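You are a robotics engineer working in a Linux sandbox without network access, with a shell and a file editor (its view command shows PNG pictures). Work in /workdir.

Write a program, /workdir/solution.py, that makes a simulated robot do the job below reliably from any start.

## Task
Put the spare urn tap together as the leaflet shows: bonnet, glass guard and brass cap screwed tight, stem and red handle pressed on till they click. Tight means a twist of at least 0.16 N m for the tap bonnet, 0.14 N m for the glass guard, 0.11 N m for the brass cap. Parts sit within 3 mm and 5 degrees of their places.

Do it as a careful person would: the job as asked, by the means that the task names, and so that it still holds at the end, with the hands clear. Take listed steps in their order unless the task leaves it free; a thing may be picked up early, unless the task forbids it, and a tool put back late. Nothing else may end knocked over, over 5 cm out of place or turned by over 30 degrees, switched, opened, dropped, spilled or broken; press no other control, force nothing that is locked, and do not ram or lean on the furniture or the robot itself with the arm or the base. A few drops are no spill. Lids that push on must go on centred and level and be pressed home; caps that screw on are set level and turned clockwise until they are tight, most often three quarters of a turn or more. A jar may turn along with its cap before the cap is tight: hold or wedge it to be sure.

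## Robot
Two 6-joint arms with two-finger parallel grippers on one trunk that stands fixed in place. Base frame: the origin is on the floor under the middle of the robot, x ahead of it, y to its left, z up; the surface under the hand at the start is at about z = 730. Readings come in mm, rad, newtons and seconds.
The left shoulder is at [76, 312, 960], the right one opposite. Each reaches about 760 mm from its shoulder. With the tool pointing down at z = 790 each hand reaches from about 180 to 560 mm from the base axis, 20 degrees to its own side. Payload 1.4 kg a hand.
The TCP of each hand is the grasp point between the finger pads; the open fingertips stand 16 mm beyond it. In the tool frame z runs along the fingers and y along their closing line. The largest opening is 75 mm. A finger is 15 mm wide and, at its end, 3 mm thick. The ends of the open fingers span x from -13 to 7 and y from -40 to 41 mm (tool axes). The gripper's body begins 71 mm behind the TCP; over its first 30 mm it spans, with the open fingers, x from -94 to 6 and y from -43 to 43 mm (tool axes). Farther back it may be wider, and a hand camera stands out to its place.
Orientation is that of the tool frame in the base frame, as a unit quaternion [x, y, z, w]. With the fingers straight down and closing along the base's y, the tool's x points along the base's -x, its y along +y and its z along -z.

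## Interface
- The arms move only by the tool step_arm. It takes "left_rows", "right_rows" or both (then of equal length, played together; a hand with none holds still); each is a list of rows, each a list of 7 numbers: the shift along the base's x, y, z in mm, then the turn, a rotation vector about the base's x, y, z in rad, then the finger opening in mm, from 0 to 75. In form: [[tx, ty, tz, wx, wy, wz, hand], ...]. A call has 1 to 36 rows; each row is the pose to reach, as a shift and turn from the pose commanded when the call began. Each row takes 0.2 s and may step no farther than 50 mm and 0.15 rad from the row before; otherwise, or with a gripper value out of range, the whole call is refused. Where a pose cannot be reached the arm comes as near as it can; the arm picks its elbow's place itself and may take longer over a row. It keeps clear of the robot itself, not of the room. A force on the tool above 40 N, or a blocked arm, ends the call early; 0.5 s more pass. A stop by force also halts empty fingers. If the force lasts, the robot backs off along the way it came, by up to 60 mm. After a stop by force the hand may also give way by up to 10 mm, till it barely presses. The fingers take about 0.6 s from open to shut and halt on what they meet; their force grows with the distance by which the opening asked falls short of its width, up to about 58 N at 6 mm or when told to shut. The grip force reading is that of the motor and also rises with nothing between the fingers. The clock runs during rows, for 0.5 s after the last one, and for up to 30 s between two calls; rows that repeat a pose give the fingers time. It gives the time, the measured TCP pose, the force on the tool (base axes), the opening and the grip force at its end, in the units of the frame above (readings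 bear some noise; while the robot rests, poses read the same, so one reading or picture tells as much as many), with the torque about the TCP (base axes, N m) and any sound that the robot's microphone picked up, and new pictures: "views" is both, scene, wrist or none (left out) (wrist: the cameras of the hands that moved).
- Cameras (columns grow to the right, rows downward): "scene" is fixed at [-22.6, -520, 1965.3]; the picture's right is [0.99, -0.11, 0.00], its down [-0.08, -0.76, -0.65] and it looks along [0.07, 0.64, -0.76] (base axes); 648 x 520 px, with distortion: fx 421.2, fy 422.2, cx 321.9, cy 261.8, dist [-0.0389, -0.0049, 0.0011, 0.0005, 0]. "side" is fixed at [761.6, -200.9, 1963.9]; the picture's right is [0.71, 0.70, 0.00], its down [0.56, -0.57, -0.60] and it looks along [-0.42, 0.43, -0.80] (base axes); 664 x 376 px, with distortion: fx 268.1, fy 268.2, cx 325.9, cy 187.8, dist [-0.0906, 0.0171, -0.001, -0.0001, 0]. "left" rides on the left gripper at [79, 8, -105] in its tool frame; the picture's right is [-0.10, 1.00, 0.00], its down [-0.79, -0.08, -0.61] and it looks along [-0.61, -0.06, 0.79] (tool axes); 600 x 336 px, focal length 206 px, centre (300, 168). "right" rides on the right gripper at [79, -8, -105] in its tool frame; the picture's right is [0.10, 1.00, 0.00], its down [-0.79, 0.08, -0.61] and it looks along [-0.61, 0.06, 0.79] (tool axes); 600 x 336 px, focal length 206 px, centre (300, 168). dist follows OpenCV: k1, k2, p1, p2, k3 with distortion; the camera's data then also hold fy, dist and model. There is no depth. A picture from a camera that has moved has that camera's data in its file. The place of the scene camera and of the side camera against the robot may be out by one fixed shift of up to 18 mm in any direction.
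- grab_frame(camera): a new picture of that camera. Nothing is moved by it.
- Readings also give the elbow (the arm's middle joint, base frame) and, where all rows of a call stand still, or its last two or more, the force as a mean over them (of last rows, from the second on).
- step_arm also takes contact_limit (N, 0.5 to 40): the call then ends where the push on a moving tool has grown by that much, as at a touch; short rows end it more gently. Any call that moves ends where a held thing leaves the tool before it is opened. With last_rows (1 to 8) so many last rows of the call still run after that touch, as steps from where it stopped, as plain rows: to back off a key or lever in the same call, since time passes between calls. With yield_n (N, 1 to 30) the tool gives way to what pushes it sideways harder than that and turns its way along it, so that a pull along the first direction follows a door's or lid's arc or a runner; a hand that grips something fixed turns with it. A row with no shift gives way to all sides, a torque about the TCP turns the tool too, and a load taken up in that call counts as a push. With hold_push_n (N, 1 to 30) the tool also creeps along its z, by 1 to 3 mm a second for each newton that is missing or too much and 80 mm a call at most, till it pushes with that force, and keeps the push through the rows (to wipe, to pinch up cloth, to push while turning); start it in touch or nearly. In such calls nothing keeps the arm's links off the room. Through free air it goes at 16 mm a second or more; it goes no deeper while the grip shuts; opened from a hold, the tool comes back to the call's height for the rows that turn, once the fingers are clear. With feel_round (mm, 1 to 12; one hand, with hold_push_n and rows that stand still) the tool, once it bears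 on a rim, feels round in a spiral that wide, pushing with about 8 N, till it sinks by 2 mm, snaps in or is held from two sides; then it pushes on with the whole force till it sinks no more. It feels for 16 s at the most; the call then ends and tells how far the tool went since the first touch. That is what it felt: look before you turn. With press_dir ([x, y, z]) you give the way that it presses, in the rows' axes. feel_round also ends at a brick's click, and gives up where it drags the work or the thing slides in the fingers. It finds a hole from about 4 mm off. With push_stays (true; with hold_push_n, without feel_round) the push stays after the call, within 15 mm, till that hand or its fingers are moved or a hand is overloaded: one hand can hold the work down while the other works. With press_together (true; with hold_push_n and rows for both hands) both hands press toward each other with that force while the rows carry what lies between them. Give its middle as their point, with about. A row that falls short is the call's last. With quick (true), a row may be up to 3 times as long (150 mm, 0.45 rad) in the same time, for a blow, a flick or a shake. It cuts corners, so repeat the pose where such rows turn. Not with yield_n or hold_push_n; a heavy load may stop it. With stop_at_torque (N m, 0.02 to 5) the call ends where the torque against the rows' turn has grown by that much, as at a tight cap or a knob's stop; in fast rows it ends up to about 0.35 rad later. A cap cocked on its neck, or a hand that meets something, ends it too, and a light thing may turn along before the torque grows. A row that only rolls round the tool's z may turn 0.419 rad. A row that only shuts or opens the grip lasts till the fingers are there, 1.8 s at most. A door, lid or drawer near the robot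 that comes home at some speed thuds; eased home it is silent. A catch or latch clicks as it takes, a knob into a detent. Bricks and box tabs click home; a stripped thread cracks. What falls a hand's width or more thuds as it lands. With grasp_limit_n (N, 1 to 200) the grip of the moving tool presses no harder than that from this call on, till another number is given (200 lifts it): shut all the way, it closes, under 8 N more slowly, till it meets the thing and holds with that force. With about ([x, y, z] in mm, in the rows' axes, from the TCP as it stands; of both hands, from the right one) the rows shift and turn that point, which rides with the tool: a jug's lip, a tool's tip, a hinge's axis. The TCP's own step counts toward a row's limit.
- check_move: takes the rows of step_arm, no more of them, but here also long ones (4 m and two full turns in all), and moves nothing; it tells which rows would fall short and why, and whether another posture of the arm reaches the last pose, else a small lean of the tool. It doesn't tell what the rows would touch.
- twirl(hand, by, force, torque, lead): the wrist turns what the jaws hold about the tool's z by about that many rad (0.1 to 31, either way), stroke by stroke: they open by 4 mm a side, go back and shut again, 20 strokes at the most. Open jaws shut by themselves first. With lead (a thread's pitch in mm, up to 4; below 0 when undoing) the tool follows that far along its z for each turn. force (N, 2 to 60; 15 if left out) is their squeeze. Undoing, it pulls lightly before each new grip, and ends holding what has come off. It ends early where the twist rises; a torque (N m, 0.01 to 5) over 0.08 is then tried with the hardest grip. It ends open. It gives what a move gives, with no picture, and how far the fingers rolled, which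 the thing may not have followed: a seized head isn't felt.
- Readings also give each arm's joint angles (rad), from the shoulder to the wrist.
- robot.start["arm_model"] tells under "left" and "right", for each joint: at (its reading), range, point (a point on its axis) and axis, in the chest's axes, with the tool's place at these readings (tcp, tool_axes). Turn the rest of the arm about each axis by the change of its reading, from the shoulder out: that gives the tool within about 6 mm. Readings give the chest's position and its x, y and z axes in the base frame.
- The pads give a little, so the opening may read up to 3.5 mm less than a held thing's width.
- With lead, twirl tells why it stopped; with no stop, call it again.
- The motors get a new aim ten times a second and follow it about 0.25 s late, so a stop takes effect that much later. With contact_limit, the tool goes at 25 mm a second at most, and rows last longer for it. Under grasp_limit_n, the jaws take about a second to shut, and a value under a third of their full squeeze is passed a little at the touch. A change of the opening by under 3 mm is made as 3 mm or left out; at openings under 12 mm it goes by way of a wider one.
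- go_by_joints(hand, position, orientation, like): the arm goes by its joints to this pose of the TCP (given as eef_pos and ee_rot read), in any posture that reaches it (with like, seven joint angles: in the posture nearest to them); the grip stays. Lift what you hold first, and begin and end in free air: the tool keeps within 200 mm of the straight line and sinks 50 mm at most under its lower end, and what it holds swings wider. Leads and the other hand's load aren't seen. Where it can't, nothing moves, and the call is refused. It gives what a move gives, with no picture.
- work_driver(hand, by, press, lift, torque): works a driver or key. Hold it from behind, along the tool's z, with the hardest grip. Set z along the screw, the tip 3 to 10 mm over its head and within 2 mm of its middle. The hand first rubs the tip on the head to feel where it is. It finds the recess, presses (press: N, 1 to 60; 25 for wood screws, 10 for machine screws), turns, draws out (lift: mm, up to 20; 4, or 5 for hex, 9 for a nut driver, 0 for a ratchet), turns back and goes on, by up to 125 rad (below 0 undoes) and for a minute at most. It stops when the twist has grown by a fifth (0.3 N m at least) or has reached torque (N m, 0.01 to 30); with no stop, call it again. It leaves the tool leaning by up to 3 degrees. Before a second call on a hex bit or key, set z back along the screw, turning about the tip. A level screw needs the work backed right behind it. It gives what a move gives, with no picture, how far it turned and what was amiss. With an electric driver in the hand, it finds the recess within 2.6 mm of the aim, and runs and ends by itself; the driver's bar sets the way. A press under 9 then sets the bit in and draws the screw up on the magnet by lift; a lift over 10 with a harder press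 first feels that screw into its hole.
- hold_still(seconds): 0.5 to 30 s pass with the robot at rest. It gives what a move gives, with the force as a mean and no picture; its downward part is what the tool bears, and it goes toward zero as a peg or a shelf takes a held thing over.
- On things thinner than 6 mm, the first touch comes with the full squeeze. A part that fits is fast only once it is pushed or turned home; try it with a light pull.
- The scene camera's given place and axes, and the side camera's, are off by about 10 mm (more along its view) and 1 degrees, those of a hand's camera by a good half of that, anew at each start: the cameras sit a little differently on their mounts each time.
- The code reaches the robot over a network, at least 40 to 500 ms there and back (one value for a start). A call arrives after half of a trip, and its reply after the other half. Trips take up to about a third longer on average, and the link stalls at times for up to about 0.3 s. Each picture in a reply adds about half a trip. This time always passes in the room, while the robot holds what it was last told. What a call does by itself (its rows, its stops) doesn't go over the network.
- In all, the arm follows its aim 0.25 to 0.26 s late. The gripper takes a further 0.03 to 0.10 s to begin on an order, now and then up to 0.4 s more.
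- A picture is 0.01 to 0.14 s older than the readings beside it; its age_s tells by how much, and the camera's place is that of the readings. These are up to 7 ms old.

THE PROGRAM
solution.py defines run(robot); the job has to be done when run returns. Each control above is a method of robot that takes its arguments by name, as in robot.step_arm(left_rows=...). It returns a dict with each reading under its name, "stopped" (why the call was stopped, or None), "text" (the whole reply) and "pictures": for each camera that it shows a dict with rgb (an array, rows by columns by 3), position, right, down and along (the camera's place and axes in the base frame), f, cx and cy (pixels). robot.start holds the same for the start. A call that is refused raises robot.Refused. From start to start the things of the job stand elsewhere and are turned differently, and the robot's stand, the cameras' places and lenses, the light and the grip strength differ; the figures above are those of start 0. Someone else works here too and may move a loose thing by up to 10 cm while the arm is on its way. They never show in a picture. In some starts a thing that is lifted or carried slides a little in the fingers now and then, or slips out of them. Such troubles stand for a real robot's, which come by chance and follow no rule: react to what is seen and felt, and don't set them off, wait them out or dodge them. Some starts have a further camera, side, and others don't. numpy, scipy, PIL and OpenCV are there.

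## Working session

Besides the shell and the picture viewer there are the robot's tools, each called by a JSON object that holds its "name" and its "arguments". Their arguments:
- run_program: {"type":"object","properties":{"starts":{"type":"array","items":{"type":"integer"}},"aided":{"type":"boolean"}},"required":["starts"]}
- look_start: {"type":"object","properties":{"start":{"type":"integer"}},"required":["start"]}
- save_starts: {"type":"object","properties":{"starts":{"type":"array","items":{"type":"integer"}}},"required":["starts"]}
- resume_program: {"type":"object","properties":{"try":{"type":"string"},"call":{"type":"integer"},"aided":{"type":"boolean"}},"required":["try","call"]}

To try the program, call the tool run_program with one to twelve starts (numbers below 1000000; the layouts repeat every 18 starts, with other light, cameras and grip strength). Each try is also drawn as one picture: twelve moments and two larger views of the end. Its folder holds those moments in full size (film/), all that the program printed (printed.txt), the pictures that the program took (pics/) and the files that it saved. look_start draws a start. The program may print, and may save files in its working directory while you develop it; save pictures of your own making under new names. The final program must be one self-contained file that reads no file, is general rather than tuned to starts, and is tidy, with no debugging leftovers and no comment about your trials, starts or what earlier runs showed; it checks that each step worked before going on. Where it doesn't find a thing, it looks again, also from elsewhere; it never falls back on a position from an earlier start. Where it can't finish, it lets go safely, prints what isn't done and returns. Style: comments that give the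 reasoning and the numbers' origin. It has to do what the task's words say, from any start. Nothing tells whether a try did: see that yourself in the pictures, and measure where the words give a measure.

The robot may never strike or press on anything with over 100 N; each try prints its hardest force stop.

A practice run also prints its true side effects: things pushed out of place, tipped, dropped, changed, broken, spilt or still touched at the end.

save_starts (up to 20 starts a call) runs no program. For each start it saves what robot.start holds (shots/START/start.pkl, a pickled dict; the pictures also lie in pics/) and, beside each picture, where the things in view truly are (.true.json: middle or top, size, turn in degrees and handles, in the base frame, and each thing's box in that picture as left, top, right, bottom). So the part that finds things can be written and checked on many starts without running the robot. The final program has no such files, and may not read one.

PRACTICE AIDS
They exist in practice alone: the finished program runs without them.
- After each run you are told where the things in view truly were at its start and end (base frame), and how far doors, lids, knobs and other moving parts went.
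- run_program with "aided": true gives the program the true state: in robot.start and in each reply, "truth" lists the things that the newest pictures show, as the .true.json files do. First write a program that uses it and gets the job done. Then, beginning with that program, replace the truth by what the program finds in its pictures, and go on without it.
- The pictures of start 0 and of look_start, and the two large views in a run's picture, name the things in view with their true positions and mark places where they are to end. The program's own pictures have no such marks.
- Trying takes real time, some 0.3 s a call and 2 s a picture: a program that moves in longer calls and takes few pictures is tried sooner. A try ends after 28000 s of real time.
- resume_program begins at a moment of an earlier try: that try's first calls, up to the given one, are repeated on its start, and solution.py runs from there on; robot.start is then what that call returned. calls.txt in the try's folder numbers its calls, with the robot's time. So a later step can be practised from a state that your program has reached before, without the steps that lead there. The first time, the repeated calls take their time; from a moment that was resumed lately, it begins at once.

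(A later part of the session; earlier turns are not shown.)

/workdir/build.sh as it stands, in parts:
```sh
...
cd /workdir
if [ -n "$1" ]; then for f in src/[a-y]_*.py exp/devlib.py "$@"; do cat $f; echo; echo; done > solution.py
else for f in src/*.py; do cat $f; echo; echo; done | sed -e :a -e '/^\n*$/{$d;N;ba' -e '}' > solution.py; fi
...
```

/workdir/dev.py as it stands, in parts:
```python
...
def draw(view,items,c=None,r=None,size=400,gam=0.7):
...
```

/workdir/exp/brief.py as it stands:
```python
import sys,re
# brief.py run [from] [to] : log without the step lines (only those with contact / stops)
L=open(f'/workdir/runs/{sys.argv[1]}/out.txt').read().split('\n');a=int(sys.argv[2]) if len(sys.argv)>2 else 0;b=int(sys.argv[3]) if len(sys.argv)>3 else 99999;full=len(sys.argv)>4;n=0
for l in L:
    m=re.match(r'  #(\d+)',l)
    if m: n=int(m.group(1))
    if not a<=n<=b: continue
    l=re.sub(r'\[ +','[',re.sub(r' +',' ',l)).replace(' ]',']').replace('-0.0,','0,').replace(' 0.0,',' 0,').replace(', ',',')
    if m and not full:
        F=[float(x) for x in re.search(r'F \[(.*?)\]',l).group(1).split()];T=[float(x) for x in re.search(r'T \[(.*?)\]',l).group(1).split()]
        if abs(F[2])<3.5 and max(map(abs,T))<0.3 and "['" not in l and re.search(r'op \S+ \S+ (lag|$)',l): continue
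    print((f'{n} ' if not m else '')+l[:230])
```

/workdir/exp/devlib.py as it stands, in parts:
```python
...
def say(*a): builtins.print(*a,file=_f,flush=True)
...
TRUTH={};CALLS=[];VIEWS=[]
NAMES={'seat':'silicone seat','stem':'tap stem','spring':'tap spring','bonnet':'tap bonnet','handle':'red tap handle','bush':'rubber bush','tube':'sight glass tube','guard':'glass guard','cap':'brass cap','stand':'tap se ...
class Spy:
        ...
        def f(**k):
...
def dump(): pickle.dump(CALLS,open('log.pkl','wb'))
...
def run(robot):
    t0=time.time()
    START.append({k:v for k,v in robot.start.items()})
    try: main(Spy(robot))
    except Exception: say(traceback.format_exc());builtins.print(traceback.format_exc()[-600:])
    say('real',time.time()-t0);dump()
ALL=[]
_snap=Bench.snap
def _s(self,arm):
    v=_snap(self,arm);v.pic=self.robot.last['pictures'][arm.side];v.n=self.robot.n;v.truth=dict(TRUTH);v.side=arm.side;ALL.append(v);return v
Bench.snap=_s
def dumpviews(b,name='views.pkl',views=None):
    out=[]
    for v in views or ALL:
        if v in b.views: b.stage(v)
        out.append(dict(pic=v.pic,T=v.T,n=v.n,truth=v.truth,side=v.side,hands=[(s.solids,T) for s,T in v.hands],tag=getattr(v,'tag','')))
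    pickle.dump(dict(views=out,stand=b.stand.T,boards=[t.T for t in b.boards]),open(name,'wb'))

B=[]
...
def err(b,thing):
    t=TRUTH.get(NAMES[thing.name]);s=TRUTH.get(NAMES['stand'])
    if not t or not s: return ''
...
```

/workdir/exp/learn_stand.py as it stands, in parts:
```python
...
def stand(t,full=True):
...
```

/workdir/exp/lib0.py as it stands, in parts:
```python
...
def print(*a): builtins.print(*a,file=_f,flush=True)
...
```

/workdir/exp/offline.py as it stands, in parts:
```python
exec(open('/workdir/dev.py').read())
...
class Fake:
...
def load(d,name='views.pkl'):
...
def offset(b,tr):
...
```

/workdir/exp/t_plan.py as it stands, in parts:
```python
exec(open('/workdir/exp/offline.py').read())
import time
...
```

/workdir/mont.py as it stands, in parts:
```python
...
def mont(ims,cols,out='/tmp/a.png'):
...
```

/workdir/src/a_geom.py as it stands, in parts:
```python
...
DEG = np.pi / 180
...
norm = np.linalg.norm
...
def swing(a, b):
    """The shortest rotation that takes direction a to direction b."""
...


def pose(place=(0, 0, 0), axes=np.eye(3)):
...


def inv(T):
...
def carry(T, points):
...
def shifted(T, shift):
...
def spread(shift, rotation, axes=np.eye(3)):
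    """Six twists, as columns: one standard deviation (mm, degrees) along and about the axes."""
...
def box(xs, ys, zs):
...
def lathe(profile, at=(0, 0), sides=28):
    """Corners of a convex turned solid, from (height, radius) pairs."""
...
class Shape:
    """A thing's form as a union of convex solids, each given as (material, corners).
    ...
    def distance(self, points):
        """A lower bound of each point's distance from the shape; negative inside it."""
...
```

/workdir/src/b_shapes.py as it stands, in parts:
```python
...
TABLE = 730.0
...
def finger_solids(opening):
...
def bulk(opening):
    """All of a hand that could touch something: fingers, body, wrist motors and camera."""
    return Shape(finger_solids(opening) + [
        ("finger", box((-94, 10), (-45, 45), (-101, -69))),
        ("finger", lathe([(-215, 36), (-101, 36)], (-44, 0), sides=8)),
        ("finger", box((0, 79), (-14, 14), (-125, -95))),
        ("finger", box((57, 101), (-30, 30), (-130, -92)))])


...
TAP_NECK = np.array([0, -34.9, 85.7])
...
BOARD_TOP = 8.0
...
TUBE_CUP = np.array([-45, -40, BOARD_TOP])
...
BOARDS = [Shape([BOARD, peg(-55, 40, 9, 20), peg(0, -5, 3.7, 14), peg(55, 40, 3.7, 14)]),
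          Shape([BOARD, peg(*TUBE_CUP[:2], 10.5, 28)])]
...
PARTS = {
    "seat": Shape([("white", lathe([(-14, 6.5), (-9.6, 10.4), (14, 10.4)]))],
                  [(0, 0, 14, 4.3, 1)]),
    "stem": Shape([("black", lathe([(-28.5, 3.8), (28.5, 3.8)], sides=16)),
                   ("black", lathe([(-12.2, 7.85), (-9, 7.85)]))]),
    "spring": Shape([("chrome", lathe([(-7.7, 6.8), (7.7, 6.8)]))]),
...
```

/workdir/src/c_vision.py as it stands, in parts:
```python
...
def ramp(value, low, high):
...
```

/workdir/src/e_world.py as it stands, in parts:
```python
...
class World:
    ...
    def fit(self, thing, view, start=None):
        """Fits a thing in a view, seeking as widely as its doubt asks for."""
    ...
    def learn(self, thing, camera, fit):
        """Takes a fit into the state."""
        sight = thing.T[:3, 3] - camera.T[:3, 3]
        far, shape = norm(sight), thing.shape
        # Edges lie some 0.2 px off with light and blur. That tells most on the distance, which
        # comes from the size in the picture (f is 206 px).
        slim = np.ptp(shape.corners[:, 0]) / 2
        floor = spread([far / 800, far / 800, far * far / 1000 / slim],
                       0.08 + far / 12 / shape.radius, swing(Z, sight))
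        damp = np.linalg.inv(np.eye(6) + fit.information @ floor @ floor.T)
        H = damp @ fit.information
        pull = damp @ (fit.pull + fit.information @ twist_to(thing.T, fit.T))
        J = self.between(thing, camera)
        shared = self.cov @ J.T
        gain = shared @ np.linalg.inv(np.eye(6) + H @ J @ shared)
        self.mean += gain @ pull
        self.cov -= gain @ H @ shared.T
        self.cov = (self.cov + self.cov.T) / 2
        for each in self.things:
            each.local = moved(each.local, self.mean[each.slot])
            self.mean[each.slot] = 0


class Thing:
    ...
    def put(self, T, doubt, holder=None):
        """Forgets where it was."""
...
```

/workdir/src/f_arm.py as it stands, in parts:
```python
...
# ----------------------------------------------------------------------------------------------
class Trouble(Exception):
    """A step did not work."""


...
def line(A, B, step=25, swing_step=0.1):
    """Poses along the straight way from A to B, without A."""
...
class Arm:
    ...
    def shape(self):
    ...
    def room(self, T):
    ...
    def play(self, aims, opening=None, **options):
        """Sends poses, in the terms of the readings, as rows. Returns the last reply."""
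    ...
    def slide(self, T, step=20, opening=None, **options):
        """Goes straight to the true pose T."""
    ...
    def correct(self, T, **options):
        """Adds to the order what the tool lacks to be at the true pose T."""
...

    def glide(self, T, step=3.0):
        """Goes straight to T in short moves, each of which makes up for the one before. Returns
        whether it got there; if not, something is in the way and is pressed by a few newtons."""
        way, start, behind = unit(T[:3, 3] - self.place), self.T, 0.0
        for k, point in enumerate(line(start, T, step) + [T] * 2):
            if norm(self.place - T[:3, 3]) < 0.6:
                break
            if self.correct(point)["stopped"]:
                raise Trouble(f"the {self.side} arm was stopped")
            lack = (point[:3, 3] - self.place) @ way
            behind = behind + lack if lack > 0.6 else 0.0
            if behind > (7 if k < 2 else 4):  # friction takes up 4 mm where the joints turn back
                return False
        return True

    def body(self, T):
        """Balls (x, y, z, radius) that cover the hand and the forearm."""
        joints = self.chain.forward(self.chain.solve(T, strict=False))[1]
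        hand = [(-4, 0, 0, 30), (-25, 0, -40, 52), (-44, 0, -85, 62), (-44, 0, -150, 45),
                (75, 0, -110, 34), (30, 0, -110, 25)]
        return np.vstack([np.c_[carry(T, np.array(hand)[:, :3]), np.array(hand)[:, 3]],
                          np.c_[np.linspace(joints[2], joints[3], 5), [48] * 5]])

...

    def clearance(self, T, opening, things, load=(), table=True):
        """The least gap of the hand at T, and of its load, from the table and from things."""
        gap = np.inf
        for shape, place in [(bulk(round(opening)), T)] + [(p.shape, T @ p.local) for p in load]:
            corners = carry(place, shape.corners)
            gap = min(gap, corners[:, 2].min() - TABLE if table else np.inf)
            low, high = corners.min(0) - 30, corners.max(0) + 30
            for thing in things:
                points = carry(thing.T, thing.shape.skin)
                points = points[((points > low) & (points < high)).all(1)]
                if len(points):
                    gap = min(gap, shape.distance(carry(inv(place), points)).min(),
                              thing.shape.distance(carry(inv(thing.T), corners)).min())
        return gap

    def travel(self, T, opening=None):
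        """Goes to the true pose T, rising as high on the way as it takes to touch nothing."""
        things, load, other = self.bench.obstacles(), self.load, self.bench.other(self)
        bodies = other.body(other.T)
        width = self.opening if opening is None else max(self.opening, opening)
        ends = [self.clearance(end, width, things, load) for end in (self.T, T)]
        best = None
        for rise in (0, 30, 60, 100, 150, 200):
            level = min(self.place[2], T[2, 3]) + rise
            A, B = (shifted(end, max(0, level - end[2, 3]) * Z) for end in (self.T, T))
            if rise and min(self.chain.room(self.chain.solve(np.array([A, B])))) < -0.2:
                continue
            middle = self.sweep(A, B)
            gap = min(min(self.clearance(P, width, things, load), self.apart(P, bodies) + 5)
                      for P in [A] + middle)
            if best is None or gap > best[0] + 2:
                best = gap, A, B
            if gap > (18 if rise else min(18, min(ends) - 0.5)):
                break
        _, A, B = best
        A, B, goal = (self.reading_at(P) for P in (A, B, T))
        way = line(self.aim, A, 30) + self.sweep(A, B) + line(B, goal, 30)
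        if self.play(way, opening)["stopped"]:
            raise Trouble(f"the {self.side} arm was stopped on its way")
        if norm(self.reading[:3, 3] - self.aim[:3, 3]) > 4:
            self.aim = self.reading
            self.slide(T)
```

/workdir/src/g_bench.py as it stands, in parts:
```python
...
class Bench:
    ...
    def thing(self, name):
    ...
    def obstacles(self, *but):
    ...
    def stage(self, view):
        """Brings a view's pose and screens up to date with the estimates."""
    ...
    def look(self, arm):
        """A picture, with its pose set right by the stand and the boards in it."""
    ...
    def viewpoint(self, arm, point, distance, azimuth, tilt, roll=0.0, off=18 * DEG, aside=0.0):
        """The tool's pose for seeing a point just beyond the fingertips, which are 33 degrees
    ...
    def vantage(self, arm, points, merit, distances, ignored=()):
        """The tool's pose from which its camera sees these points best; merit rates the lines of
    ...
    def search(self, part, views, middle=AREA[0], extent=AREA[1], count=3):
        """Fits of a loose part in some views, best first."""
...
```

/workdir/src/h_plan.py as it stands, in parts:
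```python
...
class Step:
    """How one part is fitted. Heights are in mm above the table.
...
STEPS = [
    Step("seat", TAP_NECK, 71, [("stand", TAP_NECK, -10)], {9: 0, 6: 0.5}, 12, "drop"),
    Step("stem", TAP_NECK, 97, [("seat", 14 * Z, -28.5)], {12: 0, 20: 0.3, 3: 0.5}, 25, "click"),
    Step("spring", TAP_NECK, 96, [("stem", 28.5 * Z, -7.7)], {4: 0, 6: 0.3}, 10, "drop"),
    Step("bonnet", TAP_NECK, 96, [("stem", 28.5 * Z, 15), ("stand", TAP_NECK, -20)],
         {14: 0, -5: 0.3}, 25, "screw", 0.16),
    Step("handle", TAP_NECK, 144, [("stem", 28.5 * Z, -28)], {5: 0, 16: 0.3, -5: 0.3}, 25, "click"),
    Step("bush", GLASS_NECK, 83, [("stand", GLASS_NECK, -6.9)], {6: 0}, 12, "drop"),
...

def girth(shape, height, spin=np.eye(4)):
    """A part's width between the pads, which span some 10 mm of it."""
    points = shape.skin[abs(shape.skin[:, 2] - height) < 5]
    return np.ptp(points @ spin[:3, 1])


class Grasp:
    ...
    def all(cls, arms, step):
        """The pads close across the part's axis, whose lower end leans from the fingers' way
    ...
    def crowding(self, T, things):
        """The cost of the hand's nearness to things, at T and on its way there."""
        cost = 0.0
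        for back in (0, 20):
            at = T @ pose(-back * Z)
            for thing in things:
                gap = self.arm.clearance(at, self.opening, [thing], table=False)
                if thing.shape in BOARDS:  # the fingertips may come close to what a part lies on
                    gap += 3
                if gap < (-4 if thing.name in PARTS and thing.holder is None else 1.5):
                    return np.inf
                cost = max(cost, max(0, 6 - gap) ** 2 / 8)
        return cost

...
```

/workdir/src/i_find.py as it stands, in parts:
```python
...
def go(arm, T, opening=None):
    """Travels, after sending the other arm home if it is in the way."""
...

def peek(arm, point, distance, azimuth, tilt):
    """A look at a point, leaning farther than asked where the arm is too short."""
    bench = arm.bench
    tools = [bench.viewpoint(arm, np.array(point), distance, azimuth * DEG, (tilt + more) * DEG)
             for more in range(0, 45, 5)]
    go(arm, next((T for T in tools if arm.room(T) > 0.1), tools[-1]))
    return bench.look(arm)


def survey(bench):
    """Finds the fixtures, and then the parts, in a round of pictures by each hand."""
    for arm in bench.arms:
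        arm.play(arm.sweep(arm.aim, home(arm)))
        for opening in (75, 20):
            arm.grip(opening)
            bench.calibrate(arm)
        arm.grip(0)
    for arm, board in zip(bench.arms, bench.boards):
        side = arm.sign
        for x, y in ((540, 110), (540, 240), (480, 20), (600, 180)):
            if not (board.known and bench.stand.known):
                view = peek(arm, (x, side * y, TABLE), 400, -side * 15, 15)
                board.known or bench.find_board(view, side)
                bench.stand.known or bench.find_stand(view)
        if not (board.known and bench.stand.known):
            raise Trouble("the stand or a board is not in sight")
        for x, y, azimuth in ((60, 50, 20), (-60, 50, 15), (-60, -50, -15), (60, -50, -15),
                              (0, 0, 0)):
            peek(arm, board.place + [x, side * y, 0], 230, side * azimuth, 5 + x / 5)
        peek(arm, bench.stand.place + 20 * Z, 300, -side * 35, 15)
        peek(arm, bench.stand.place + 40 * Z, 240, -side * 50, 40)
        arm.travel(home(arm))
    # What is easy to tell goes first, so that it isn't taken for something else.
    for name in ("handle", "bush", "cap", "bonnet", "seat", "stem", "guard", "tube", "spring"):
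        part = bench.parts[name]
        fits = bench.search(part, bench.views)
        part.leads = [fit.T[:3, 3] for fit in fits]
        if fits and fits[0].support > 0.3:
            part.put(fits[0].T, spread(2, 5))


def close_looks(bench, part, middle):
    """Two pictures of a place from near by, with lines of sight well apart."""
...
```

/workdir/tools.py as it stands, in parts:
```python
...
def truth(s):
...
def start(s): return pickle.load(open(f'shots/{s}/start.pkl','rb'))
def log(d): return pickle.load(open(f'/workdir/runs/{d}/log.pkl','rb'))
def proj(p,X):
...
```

View /tmp/a.png

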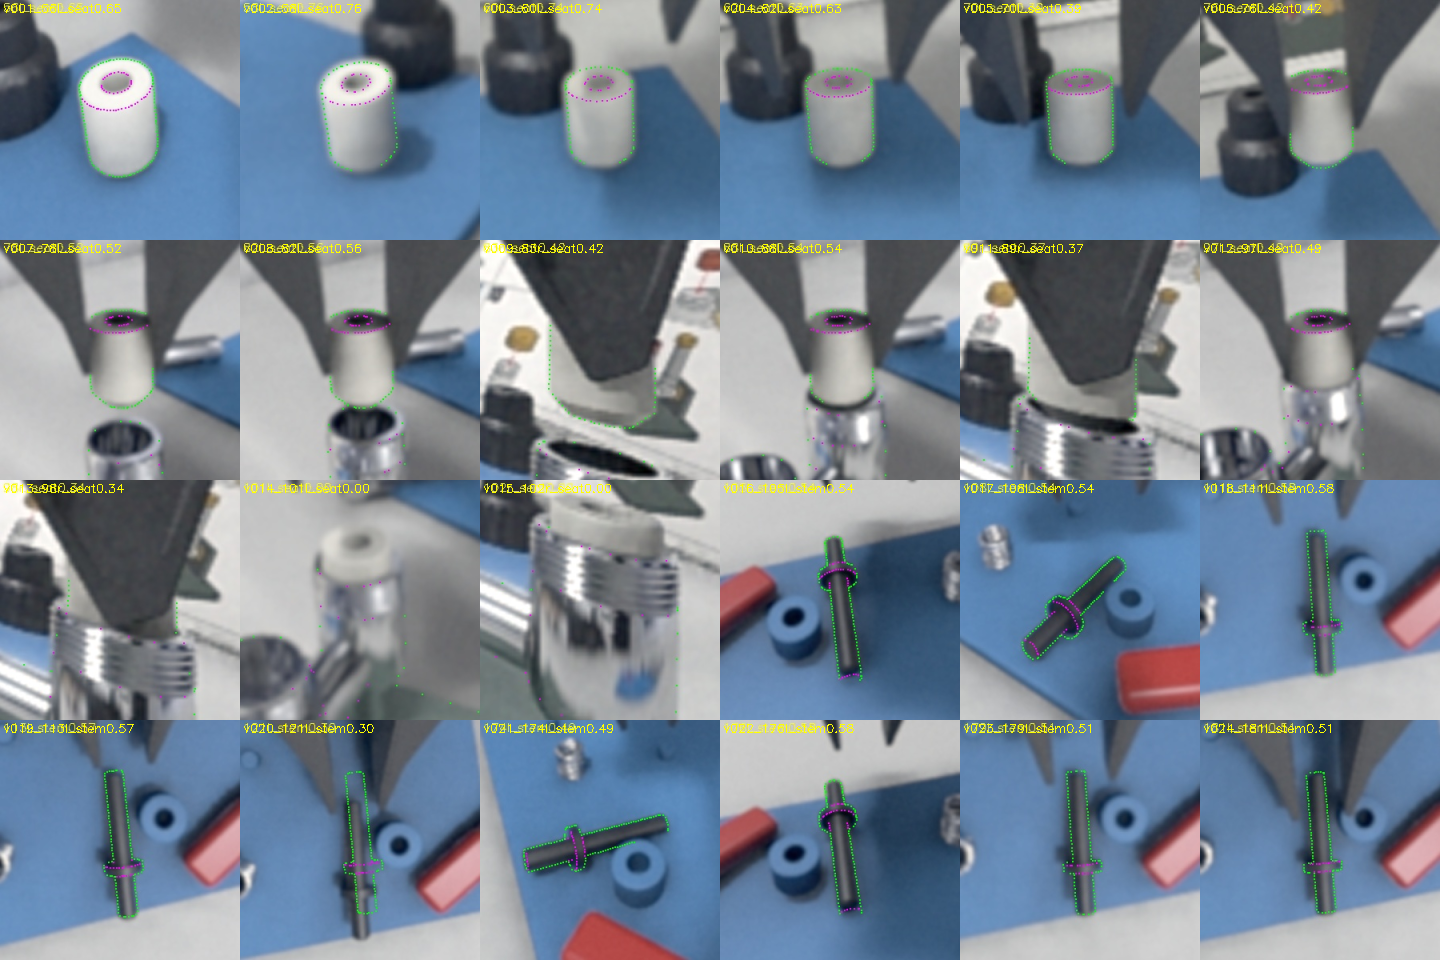

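```bash
cd /workdir && python3 - <<'E'
def sub(p,*pairs):
    p='/workdir/'+p;s=open(p).read()
    for a,b in zip(pairs[::2],pairs[1::2]):
        assert s.count(a)==1,(p,a,s.count(a))
        s=s.replace(a,b)
    open(p,'w').write(s)
open('/workdir/sub.py','w').write('''def sub(p,*pairs):
    p='/workdir/'+p;s=open(p).read()
    for a,b in zip(pairs[::2],pairs[1::2]):
        assert s.count(a)==1,(p,a,s.count(a))
        s=s.replace(a,b)
    open(p,'w').write(s)
def between(p,a,b,new):
    p='/workdir/'+p;s=open(p).read();i=s.index(a);j=s.index(b,i) if b else len(s)
    open(p,'w').write(s[:i]+new+s[j:])
''')
from sub import between
sub('src/b_shapes.py','''    """All of a hand that could touch something: fingers, body, wrist motors and camera."""
    return Shape(finger_solids(opening) + [
        ("finger", box((-94, 10), (-45, 45), (-101, -69))),
        ("finger", lathe([(-215, 36), (-101, 36)], (-44, 0), sides=8)),''','''    """All of a hand that could touch something: fingers, body, wrist motors and camera. What is
    far from the fingertips is some 8 mm oversize, as its place is less sure."""
    return Shape(finger_solids(opening) + [
        ("finger", box((-102, 14), (-52, 52), (-108, -58))),
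        ("finger", box((-12, 12), (-opening / 2 - 28, opening / 2 + 28), (-100, -58))),
        ("finger", lathe([(-215, 44), (-101, 44)], (-44, 0), sides=8)),''')
sub('src/e_world.py','''        floor = spread([far / 800, far / 800, far * far / 1000 / slim],
                       0.08 + far / 12 / shape.radius, swing(Z, sight))''','''        across, along = far / 800, far * far / 1000 / slim
        floor = spread([across, across, along], 0.08 + np.array([along / 2, along / 2, across])
                       / shape.radius / DEG, swing(Z, sight))''')
between('src/f_arm.py','    def glide(','    def body(','''    def glide(self, T, step=3.0):
        """Goes straight to T in short moves, each of which makes up for the one before. Returns
        whether it got there, rather than touching something below on the way."""
        for point in line(self.T, T, step) + [T] * 2:
            if norm(self.place - T[:3, 3]) < 0.6:
                break
            if self.correct(point)["stopped"]:
                raise Trouble(f"the {self.side} arm was stopped")
            if self.force[2] > TOUCH:
                return False
        return True

    def relax(self):
        """Stops pressing."""
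        self.play(line(self.aim, self.reading, 5, 0.05))

''')
sub('src/f_arm.py','class Trouble(Exception):','TOUCH = 3.2  # N upward; the joints\' friction makes up to 2.5 N of that reading\n\n\nclass Trouble(Exception):',
"def clearance(self, T, opening, things, load=(), table=True):","def clearance(self, T, opening, things, load=(), floor=TABLE + 30):",
'''"""The least gap of the hand at T, and of its load, from the table and from things."""''','''"""The least gap of the hand at T, and of its load, from things and from a floor that is
        high enough to spare parts whose place isn't known."""''',
"corners[:, 2].min() - TABLE if table else np.inf)","corners[:, 2].min() - floor)",
'''        if self.play(way, opening)["stopped"]:
            raise Trouble(f"the {self.side} arm was stopped on its way")
        if norm(self.reading[:3, 3] - self.aim[:3, 3]) > 4:
            self.aim = self.reading
            self.slide(T)
''','''        reply = self.play(way, opening)
        if reply["stopped"] or reply["short"] and self.slide(T)["short"]:
            raise Trouble(f"the {self.side} arm was stopped on its way")
''')
sub('src/h_plan.py','''        for back in (0, 20):
            at = T @ pose(-back * Z)
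''','''        for at in (T, backed(T, 0.3), backed(T)):
''','table=False','floor=0','''def girth(''','''def backed(T, share=1.0):
    """A pose on the way by which the fingers come to a part and leave it: back and up."""
    return shifted(T, share * (30 * Z - 20 * T[:3, 2]))


def girth(''',
'Step("seat", TAP_NECK, 71,','Step("seat", TAP_NECK, 80,','Step("stem", TAP_NECK, 97,','Step("stem", TAP_NECK, 106,','{12: 0, 20: 0.3, 3: 0.5}','{1: 0, 10: 0, 20: 0.3}','Step("spring", TAP_NECK, 96,','Step("spring", TAP_NECK, 105,','Step("handle", TAP_NECK, 144,','Step("handle", TAP_NECK, 153,',
'''                if thing.shape in BOARDS:  # the fingertips may come close to what a part lies on
                    gap += 3
''','''                if thing.shape in BOARDS:  # the fingertips may come close to what a part lies on
                    gap = min(gap + 4, self.arm.clearance(at, self.opening, [thing], floor=0,
                                                          above=TABLE + BOARD_TOP + 2))
''','if gap < (-4 if thing.name in PARTS and thing.holder is None else 1.5):','if gap < (-4 if thing.name in PARTS and thing.holder is None else 2):')
sub('src/f_arm.py','floor=TABLE + 30):','floor=TABLE + 30, above=0):','''                points = points[((points > low) & (points < high)).all(1)]
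''','''                points = points[((points > low) & (points < high)).all(1) & (points[:, 2] > above)]
''','''                    gap = min(gap, shape.distance(carry(inv(place), points)).min(),
                              thing.shape.distance(carry(inv(thing.T), corners)).min())''','''                    gap = min(gap, shape.distance(carry(inv(place), points)).min())
                    if not above:
                        gap = min(gap, thing.shape.distance(carry(inv(thing.T), corners)).min())''')
between('src/i_find.py','def peek(','def survey(','''def peek(arm, point, distance, azimuth, tilt):
    """A look at a point, from farther off or leaning more than asked where that is needed."""
    bench = arm.bench
    tools = (bench.viewpoint(arm, np.array(point), distance + back, azimuth * DEG,
                             (tilt + more) * DEG)
             for back in range(0, 100, 15) for more in range(0, 45, 5))
    for T in tools:
        if arm.room(T) > 0.1 and arm.clearance(T, arm.opening, bench.obstacles()) > 25:
            go(arm, T)
            break
    return bench.look(arm)


''')
sub('src/i_find.py','''        for x, y, azimuth in ((60''','''        if board.shape is BOARDS[1]:  # the tube stands tall in its cup
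            bench.parts["tube"].put(board.T @ pose(TUBE_CUP + 45 * Z), spread(1, 2))
        for x, y, azimuth in ((60''','''        fits = bench.search(part, bench.views)
        part.leads = [fit.T[:3, 3] for fit in fits]
        if fits and fits[0].support > 0.3:''','''        fits = bench.search(part, bench.views)
        part.leads = [fit.T[:3, 3] for fit in fits]
        if fits and fits[0].support > 0.3 and not part.known:''')
sub('exp/devlib.py',"    say('real',time.time()-t0);dump()","    say('real',time.time()-t0);dump()\n    if B: dumpviews(B[0],'views.pkl')",
"tag=getattr(v,'tag','')))","tag=getattr(v,'tag',''),things=getattr(v,'things',None)))",
"v.side=arm.side;ALL.append(v);return v","v.side=arm.side;ALL.append(v);v.things={t.name+str(k)*(t.name=='board'):t.T for k,t in enumerate([*self.boards,self.stand,*self.parts.values()]) if t.known};return v\n_stage=Bench.stage\ndef _st(self,view):\n    if self.views and view in self.views[-3:] and not hasattr(view,'frozen'): view.Tlast=view.camera.T\n    return _stage(self,view)\nBench.stage=_st",
"        if v in b.views: b.stage(v)\n","        if v in b.views: b.stage(v)\n")
E
cat > exp/e7.py <<'E'
def main(robot):
    b=Bench(robot);survey(b);say([(n,err(b,p) if p.known else None) for n,p in b.parts.items()]);dumpviews(b,'survey.pkl')
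    groups=[]
    for n,p in b.parts.items():
        if NAMES[n] not in TRUTH: say('no truth',n);continue
        for k in range(2):
            c=np.array(TRUTH[NAMES[n]]['centre'])+carry(b.stand.T,[0,3,46])-TRUTH[NAMES['stand']]['centre']
            was=p.known;p.known=False;vs=close_looks(b,p,c+np.random.randn(3)*[2,2,1]);p.known=was
            c2=np.array(TRUTH[NAMES[n]]['centre'])+carry(b.stand.T,[0,3,46])-TRUTH[NAMES['stand']]['centre']
            if norm(c2-c)<10: break
            say('MOVED',n,c,c2)
        fits=b.search(p,vs,c2[:2],(40,40))
        if fits and norm(fits[0].T[:3,3]-c2)<8: p.put(fits[0].T,spread(2,5))
        say(n,[round(float(f.support),2) for f in fits[:3]],err(b,p))
        if n in('seat','bush') and p.known:
            ax=p.T[:3,2];arm=b.arms[n=='bush']
            for s in (1,-1):
                if s*ax[2]<-0.5: continue
                T=b.vantage(arm,p.place+box((-9,9),(-9,9),(5,)),lambda S:ramp(-s*S@ax,0.2,1),(130,150,180,220),[p])
                if T is not None: go(arm,T);vs.append(b.look(arm))
        for v in vs: v.tag=n
E
./build.sh exp/e7.py; python3 - <<'E'
from tools import *
for s in range(18):
    T=truth(s);print(s,[(k.split()[-1],t['tilt']) for k,t in T.items() if t['tilt']>3 and k.split()[-1] not in('stem','handle','guard')],[k for k,t in T.items() if t['tilt']<60 and k.split()[-1] in('stem','handle','guard')])
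E
```

```text
0 [('bonnet', 15)] []
1 [] []
2 [('seat', 90), ('cap', 24)] []
3 [] []
4 [('seat', 90)] []
5 [('bonnet', 22)] []
6 [] []
7 [('seat', 90), ('bonnet', 17)] []
8 [('seat', 90)] []
9 [('cap', 20)] []
10 [('bush', 34)] []
11 [] []
12 [] []
13 [('bush', 90), ('bonnet', 21)] []
14 [('seat', 90), ('bonnet', 19), ('cap', 23)] []
15 [('seat', 90), ('bonnet', 16)] []
16 [('cap', 21)] []
17 [] []
```

{"name": "run_program", "arguments": {"starts": [2,4,7,8,10,13,14,15,31,9], "aided": true}}

```text
start 2: the program ran to its end; ended at 205 s after 89 calls; force stops 0; side effects: none; picture: runs/009_start2/film.png
truly, at the start (base frame, mm): tap service stand middle [511.0, -40.0, 776.0], turned -180.0 degrees; silicone seat middle [648.0, 185.0, 740.0], turned -92.0 degrees; tap spring middle [439.0, 235.0, 746.0], turned -30.0 degrees; rubber bush middle [586.0, -255.0, 745.0], turned 91.0 degrees; sight glass tube middle [473.0, -290.0, 783.0], turned -90.0 degrees; tap stem middle [623.0, 232.0, 741.0], turned -56.0 degrees; tap bonnet middle [545.0, 146.0, 758.0], turned 8.0 degrees; red tap handle middle [411.0, 126.0, 743.0], turned -122.0 degrees; glass guard middle [512.0, -340.0, 748.0], turned -77.0 degrees; brass cap middle [620.0, -181.0, 744.0], turned 165.0 degrees; first tap parts board middle [518.0, 200.0, 740.0], turned -90.0 degrees; second tap parts board middle [518.0, -250.0, 744.0], turned -90.0 degrees
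truly, at the end (base frame, mm): tap service stand middle [511.0, -40.0, 776.0], turned -180.0 degrees; silicone seat middle [648.0, 185.0, 740.0], turned -92.0 degrees; tap spring middle [439.0, 235.0, 746.0], turned -30.0 degrees; rubber bush middle [586.0, -255.0, 745.0], turned 91.0 degrees; sight glass tube middle [473.0, -290.0, 783.0], turned -90.0 degrees; tap stem middle [623.0, 232.0, 741.0], turned -56.0 degrees; tap bonnet middle [545.0, 146.0, 758.0], turned 8.0 degrees; red tap handle middle [411.0, 126.0, 743.0], turned -122.0 degrees; glass guard middle [512.0, -340.0, 748.0], turned -77.0 degrees; brass cap middle [620.0, -181.0, 744.0], turned 165.0 degrees; second tap parts board middle [518.0, -250.0, 744.0], turned -90.0 degrees; first tap parts board middle [518.0, 200.0, 740.0], turned -90.0 degrees; tap leaflet middle [822.0, 265.0, 863.0], turned -88.0 degrees

start 4: the program did not end by itself; ended at 58 s after 46 calls; force stops 0; side effects: none; picture: runs/009_start4/film.png
truly, at the start (base frame, mm): tap service stand middle [564.0, -69.0, 776.0], turned 175.0 degrees; silicone seat middle [404.0, 227.0, 741.0], turned 95.0 degrees; tap spring middle [579.0, 161.0, 746.0], turned 98.0 degrees; rubber bush middle [578.0, -299.0, 745.0], turned 34.0 degrees; sight glass tube middle [469.0, -341.0, 783.0], turned -90.0 degrees; tap stem middle [472.0, 291.0, 737.0], turned -41.0 degrees; tap bonnet middle [449.0, 168.0, 758.0], turned 69.0 degrees; red tap handle middle [522.0, 105.0, 745.0], turned 34.0 degrees; glass guard middle [608.0, -354.0, 750.0], turned -165.0 degrees; brass cap middle [448.0, -235.0, 746.0], turned -60.0 degrees; first tap parts board middle [527.0, 150.0, 740.0], turned -90.0 degrees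; second tap parts board middle [514.0, -301.0, 744.0], turned -90.0 degrees
truly, at the end (base frame, mm): tap service stand middle [564.0, -69.0, 776.0], turned 175.0 degrees; silicone seat middle [404.0, 227.0, 741.0], turned 95.0 degrees; tap spring middle [579.0, 161.0, 746.0], turned 98.0 degrees; rubber bush middle [578.0, -299.0, 745.0], turned 34.0 degrees; sight glass tube middle [469.0, -341.0, 783.0], turned -90.0 degrees; tap stem middle [472.0, 291.0, 737.0], turned -41.0 degrees; tap bonnet middle [449.0, 168.0, 758.0], turned 69.0 degrees; red tap handle middle [522.0, 105.0, 745.0], turned 34.0 degrees; glass guard middle [608.0, -354.0, 750.0], turned -165.0 degrees; brass cap middle [448.0, -235.0, 746.0], turned -60.0 degrees; second tap parts board middle [514.0, -301.0, 744.0], turned -90.0 degrees; first tap parts board middle [527.0, 150.0, 740.0], turned -90.0 degrees

start 7: the simulator could not run this start; take another

start 8: the program ran to its end; ended at 220 s after 93 calls; force stops 0; side effects: none; picture: runs/009_start8/film.png
truly, at the start (base frame, mm): tap service stand middle [516.0, 39.0, 776.0], turned -2.0 degrees; silicone seat middle [491.0, 360.0, 741.0], turned -179.0 degrees; tap spring middle [427.0, 298.0, 746.0], turned 77.0 degrees; rubber bush middle [473.0, -137.0, 745.0], turned 77.0 degrees; sight glass tube middle [473.0, -240.0, 783.0], turned -90.0 degrees; tap stem middle [411.0, 328.0, 737.0], turned -45.0 degrees; tap bonnet middle [577.0, 327.0, 758.0], turned 84.0 degrees; red tap handle middle [481.0, 256.0, 745.0], turned 38.0 degrees; glass guard middle [607.0, -267.0, 751.0], turned -42.0 degrees; brass cap middle [561.0, -191.0, 746.0], turned -78.0 degrees; second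 tap parts board middle [518.0, -200.0, 744.0], turned -90.0 degrees; first tap parts board middle [518.0, 250.0, 740.0], turned -90.0 degrees
truly, at the end (base frame, mm): tap service stand middle [516.0, 39.0, 776.0], turned -2.0 degrees; silicone seat middle [491.0, 360.0, 741.0], turned -179.0 degrees; tap spring middle [427.0, 298.0, 746.0], turned 77.0 degrees; rubber bush middle [473.0, -137.0, 745.0], turned 77.0 degrees; sight glass tube middle [473.0, -240.0, 783.0], turned -90.0 degrees; tap stem middle [411.0, 328.0, 737.0], turned -45.0 degrees; tap bonnet middle [577.0, 327.0, 758.0], turned 84.0 degrees; red tap handle middle [481.0, 256.0, 745.0], turned 38.0 degrees; glass guard middle [607.0, -267.0, 751.0], turned -42.0 degrees; brass cap middle [561.0, -191.0, 746.0], turned -78.0 degrees; second tap parts board middle [518.0, -200.0, 744.0], turned -90.0 degrees; first tap parts board middle [518.0, 250.0, 740.0], turned -90.0 degrees; tap leaflet middle [818.0, 359.0, 863.0], turned -94.0 degrees

start 10: the simulator could not run this start; take another

start 13: the simulator could not run this start; take another

start 14: the simulator could not run this start; take another

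start 15: the program ran to its end; ended at 179 s after 91 calls; force stops 0; side effects: none; picture: runs/009_start15/film.png
truly, at the start (base frame, mm): tap service stand middle [541.0, -78.0, 776.0], turned -125.0 degrees; silicone seat middle [398.0, 196.0, 741.0], turned 90.0 degrees; tap spring middle [481.0, 190.0, 746.0], turned -62.0 degrees; rubber bush middle [576.0, -278.0, 745.0], turned 107.0 degrees; sight glass tube middle [473.0, -340.0, 783.0], turned -90.0 degrees; tap stem middle [483.0, 267.0, 737.0], turned -128.0 degrees; tap bonnet middle [624.0, 234.0, 754.0], turned -31.0 degrees; red tap handle middle [527.0, 226.0, 744.0], turned 122.0 degrees; glass guard middle [515.0, -367.0, 752.0], turned 10.0 degrees; brass cap middle [514.0, -226.0, 746.0], turned -90.0 degrees; second tap parts board middle [518.0, -300.0, 744.0], turned -90.0 degrees; first tap parts board middle [518.0, 150.0, 740.0], turned -90.0 degrees
truly, at the end (base frame, mm): tap service stand middle [541.0, -78.0, 776.0], turned -125.0 degrees; silicone seat middle [398.0, 196.0, 741.0], turned 90.0 degrees; tap spring middle [481.0, 190.0, 746.0], turned -62.0 degrees; rubber bush middle [576.0, -278.0, 745.0], turned 107.0 degrees; sight glass tube middle [473.0, -340.0, 783.0], turned -90.0 degrees; tap stem middle [483.0, 267.0, 737.0], turned -128.0 degrees; tap bonnet middle [624.0, 234.0, 754.0], turned -31.0 degrees; red tap handle middle [527.0, 226.0, 744.0], turned 122.0 degrees; glass guard middle [515.0, -367.0, 752.0], turned 10.0 degrees; brass cap middle [514.0, -226.0, 746.0], turned -90.0 degrees; second tap parts board middle [518.0, -300.0, 744.0], turned -90.0 degrees; first tap parts board middle [518.0, 150.0, 740.0], turned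 -90.0 degrees; tap leaflet middle [786.0, 207.0, 863.0], turned -95.0 degrees

start 31: the simulator could not run this start; take another

start 9: the simulator could not run this start; take another
```

```bash
cd /workdir; free -m; ls runs | tail -8; for s in 2 8 15 4; do echo == $s; python3 exp/brief.py 009_start$s 2>/dev/null | cut -c1-200 | tail -14; cat runs/009_start$s/printed.txt | tail -3; done; ls -la runs/009_start2 | head -12
```

```text
               total        used        free      shared  buff/cache   available
Mem:            3984         277        3785          13          91        3706
Swap:              0           0           0
009_start14
009_start15
009_start2
009_start31
009_start4
009_start7
009_start8
009_start9
== 2
46 [('seat','[3.6 1.4 -0.] tilt83:90 z10'),('stem','[0.3 1.8 -2.3] tilt73:76 z11'),('spring','[-0.6 2.8 1.7] tilt20:0 z16'),('bonnet','[-1.2 0.8 -0.5] tilt3:0 z28'),('handle','[-1. 0.4 -3.3] tilt109:1
49 seat [0.44,0.36,0.35] [-1.8 1.2 0.9] tilt91:90 z10
55 stem [0.47,0.17,0.13] [0.3 0.9 -2.3] tilt74:76 z11
60 spring [0.6,0.58,0.58] [-1.6 -0.1 0.3] tilt176:0 z16
64 bonnet [0.53,0.52,0.52] [-1.5 0.9 -0.4] tilt0:0 z28
69 handle [0.6,0.57,0.15] [-1. 0.7 -2.1] tilt77:107 z13
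73 bush [0.78,0.77,0.77] [-0.3 -1.6 0.] tilt2:0 z15
79 tube [0.32,0.31,0.11] [-1.4 -1.6 -0.9] tilt0:0 z53
84 guard [0.4,0.27,0.12] [-0.5 -1.9 -0.9] tilt95:98 z18
88 cap [0.78,0.77,0.77] [0.2 -0.5 -2.8] tilt23:24 z14
88 real 968.0916800498962
88 
== 8
46 [('seat','[0.6 -0.2 -0.5] tilt92:90 z11'),('stem','[0.1 0.5 -0.8] tilt93:96 z7'),('spring','[281.2 -88.9 -6.9] tilt156:0 z16'),('bonnet','[-0.9 -0.4 1.3] tilt1:0 z28'),('handle','[0.7 0.5 -2.8] til
49 seat [0.55,0.5,0.47] [1.2 0.6 -1.1] tilt93:90 z11
58 stem [0.78,0.31,0.22] [-0.4 -0.2 -1.7] tilt99:96 z7
63 spring [0.73,0.73,0.73] [0.6 1. -1.6] tilt3:0 z16
69 bonnet [0.71,0.7,0.7] [-0.5 -0.5 0.6] tilt1:0 z28
73 handle [0.68,0.61,0.22] [-0.1 1. -1.] tilt96:95 z15
77 bush [0.88,0.87,0.87] [-1.9 -2.2 -0.7] tilt0:0 z15
84 tube [0.46,0.46,0.15] [-2.9 -1.2 -0.4] tilt0:0 z53
88 guard [0.19,0.16,0.07] [0.1 2.9 2.7] tilt88:93 z21
92 cap [0.71,0.7,0.7] [-1.6 -1.4 -2.] tilt4:0 z16
92 real 980.3858170509338
92 
== 15
46 [('seat','[-3.1 1.3 -0.1] tilt90:90 z11'),('stem','[0.5 -2. -0.4] tilt90:97 z7'),('spring','[2.6 0.7 -2.5] tilt13:0 z16'),('bonnet','[1.8 0.9 -1.1] tilt17:16 z24'),('handle','[1.2 1.1 -2.4] tilt101
49 seat [0.36,0.34,0.33] [2.4 3.1 -2.2] tilt94:90 z11
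58 stem [0.74,0.28,0.2] [0.9 1.2 -0.4] tilt97:97 z7
63 spring [0.46,0.46,0.42] [-0.1 0.3 0.1] tilt6:0 z16
67 bonnet [0.48,0.48,0.44] [1.5 -0.3 -4.2] tilt15:16 z24
72 handle [0.63,0.49,0.25] [1. 0.9 -1.1] tilt100:98 z14
76 bush [0.77,0.77,0.77] [-1. -3.1 0.3] tilt2:0 z15
82 tube [0.3,0.29,0.12] [1.1 0.4 -0.9] tilt0:0 z53
86 guard [0.54,0.35,0.11] [-1.6 -3. -0.8] tilt92:92 z22
90 cap [0.8,0.79,0.79] [-0.9 -1.9 -1.6] tilt1:0 z16
90 real 975.5525577068329
90 
== 4
46 
total 60820
drwxr-xr-x  4 agent agent     4096 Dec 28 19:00 .
drwxr-xr-x 37 agent agent     4096 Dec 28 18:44 ..
-rw-r--r--  1 agent agent     1784 Jan  1  1970 calls.txt
drwxr-xr-x  2 agent agent     4096 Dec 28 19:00 film
-rw-r--r--  1 agent agent  1116321 Jan  1  1970 film.png
-rw-r--r--  1 agent agent 24493328 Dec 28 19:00 log.pkl
-rw-r--r--  1 agent agent     9760 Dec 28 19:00 out.txt
drwxr-xr-x  2 agent agent     4096 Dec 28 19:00 pics
-rw-r--r--  1 agent agent        0 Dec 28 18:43 printed.txt
-rw-r--r--  1 agent agent    84348 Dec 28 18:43 solution.py
-rw-r--r--  1 agent agent 12179197 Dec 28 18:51 survey.pkl
```

```bash
cd /workdir && ls runs/009_start2/pics | head -5; ls runs/009_start2/pics | wc -l; ls runs/009_start2 runs/009_start7; head -3 runs/009_start2/calls.txt; du -sh runs; df -h /workdir | tail -1; python3 -c "import threadpoolctl" ; cat > /tmp/t.py <<'E'
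exec(open('/workdir/exp/offline.py').read())
ims=[]
for s in (2,8,15):
    b,vs=load(f'009_start{s}')
    for v in vs:
        if v.tag:
            c=v.truth[NAMES[v.tag]]['centre']+offset(b,v.truth);r=b.parts[v.tag].shape.radius*1.2+5
            ims.append((list(PARTS).index(v.tag),draw(v,[],c,r,160)))
ims.sort(key=lambda a:a[0]);mont([i for _,i in ims],9)
E
python3 /tmp/t.py
```

```text
000_left.json
000_left.png
000_right.json
000_right.png
000_scene.json
88
runs/009_start2:
calls.txt
film
film.png
log.pkl
out.txt
pics
printed.txt
solution.py
survey.pkl
views.pkl

runs/009_start7:
out.txt
pics
printed.txt
solution.py
survey.pkl
1 1.3 s step_arm
2 2.5 s step_arm
3 2.9 s grab_frame
1.2G	runs
/dev/vda        252G  2.6G   79G   4% /Traceback (most recent call last):
  File "<string>", line 1, in <module>
    import threadpoolctl
ModuleNotFoundError: No module named 'threadpoolctl'
```

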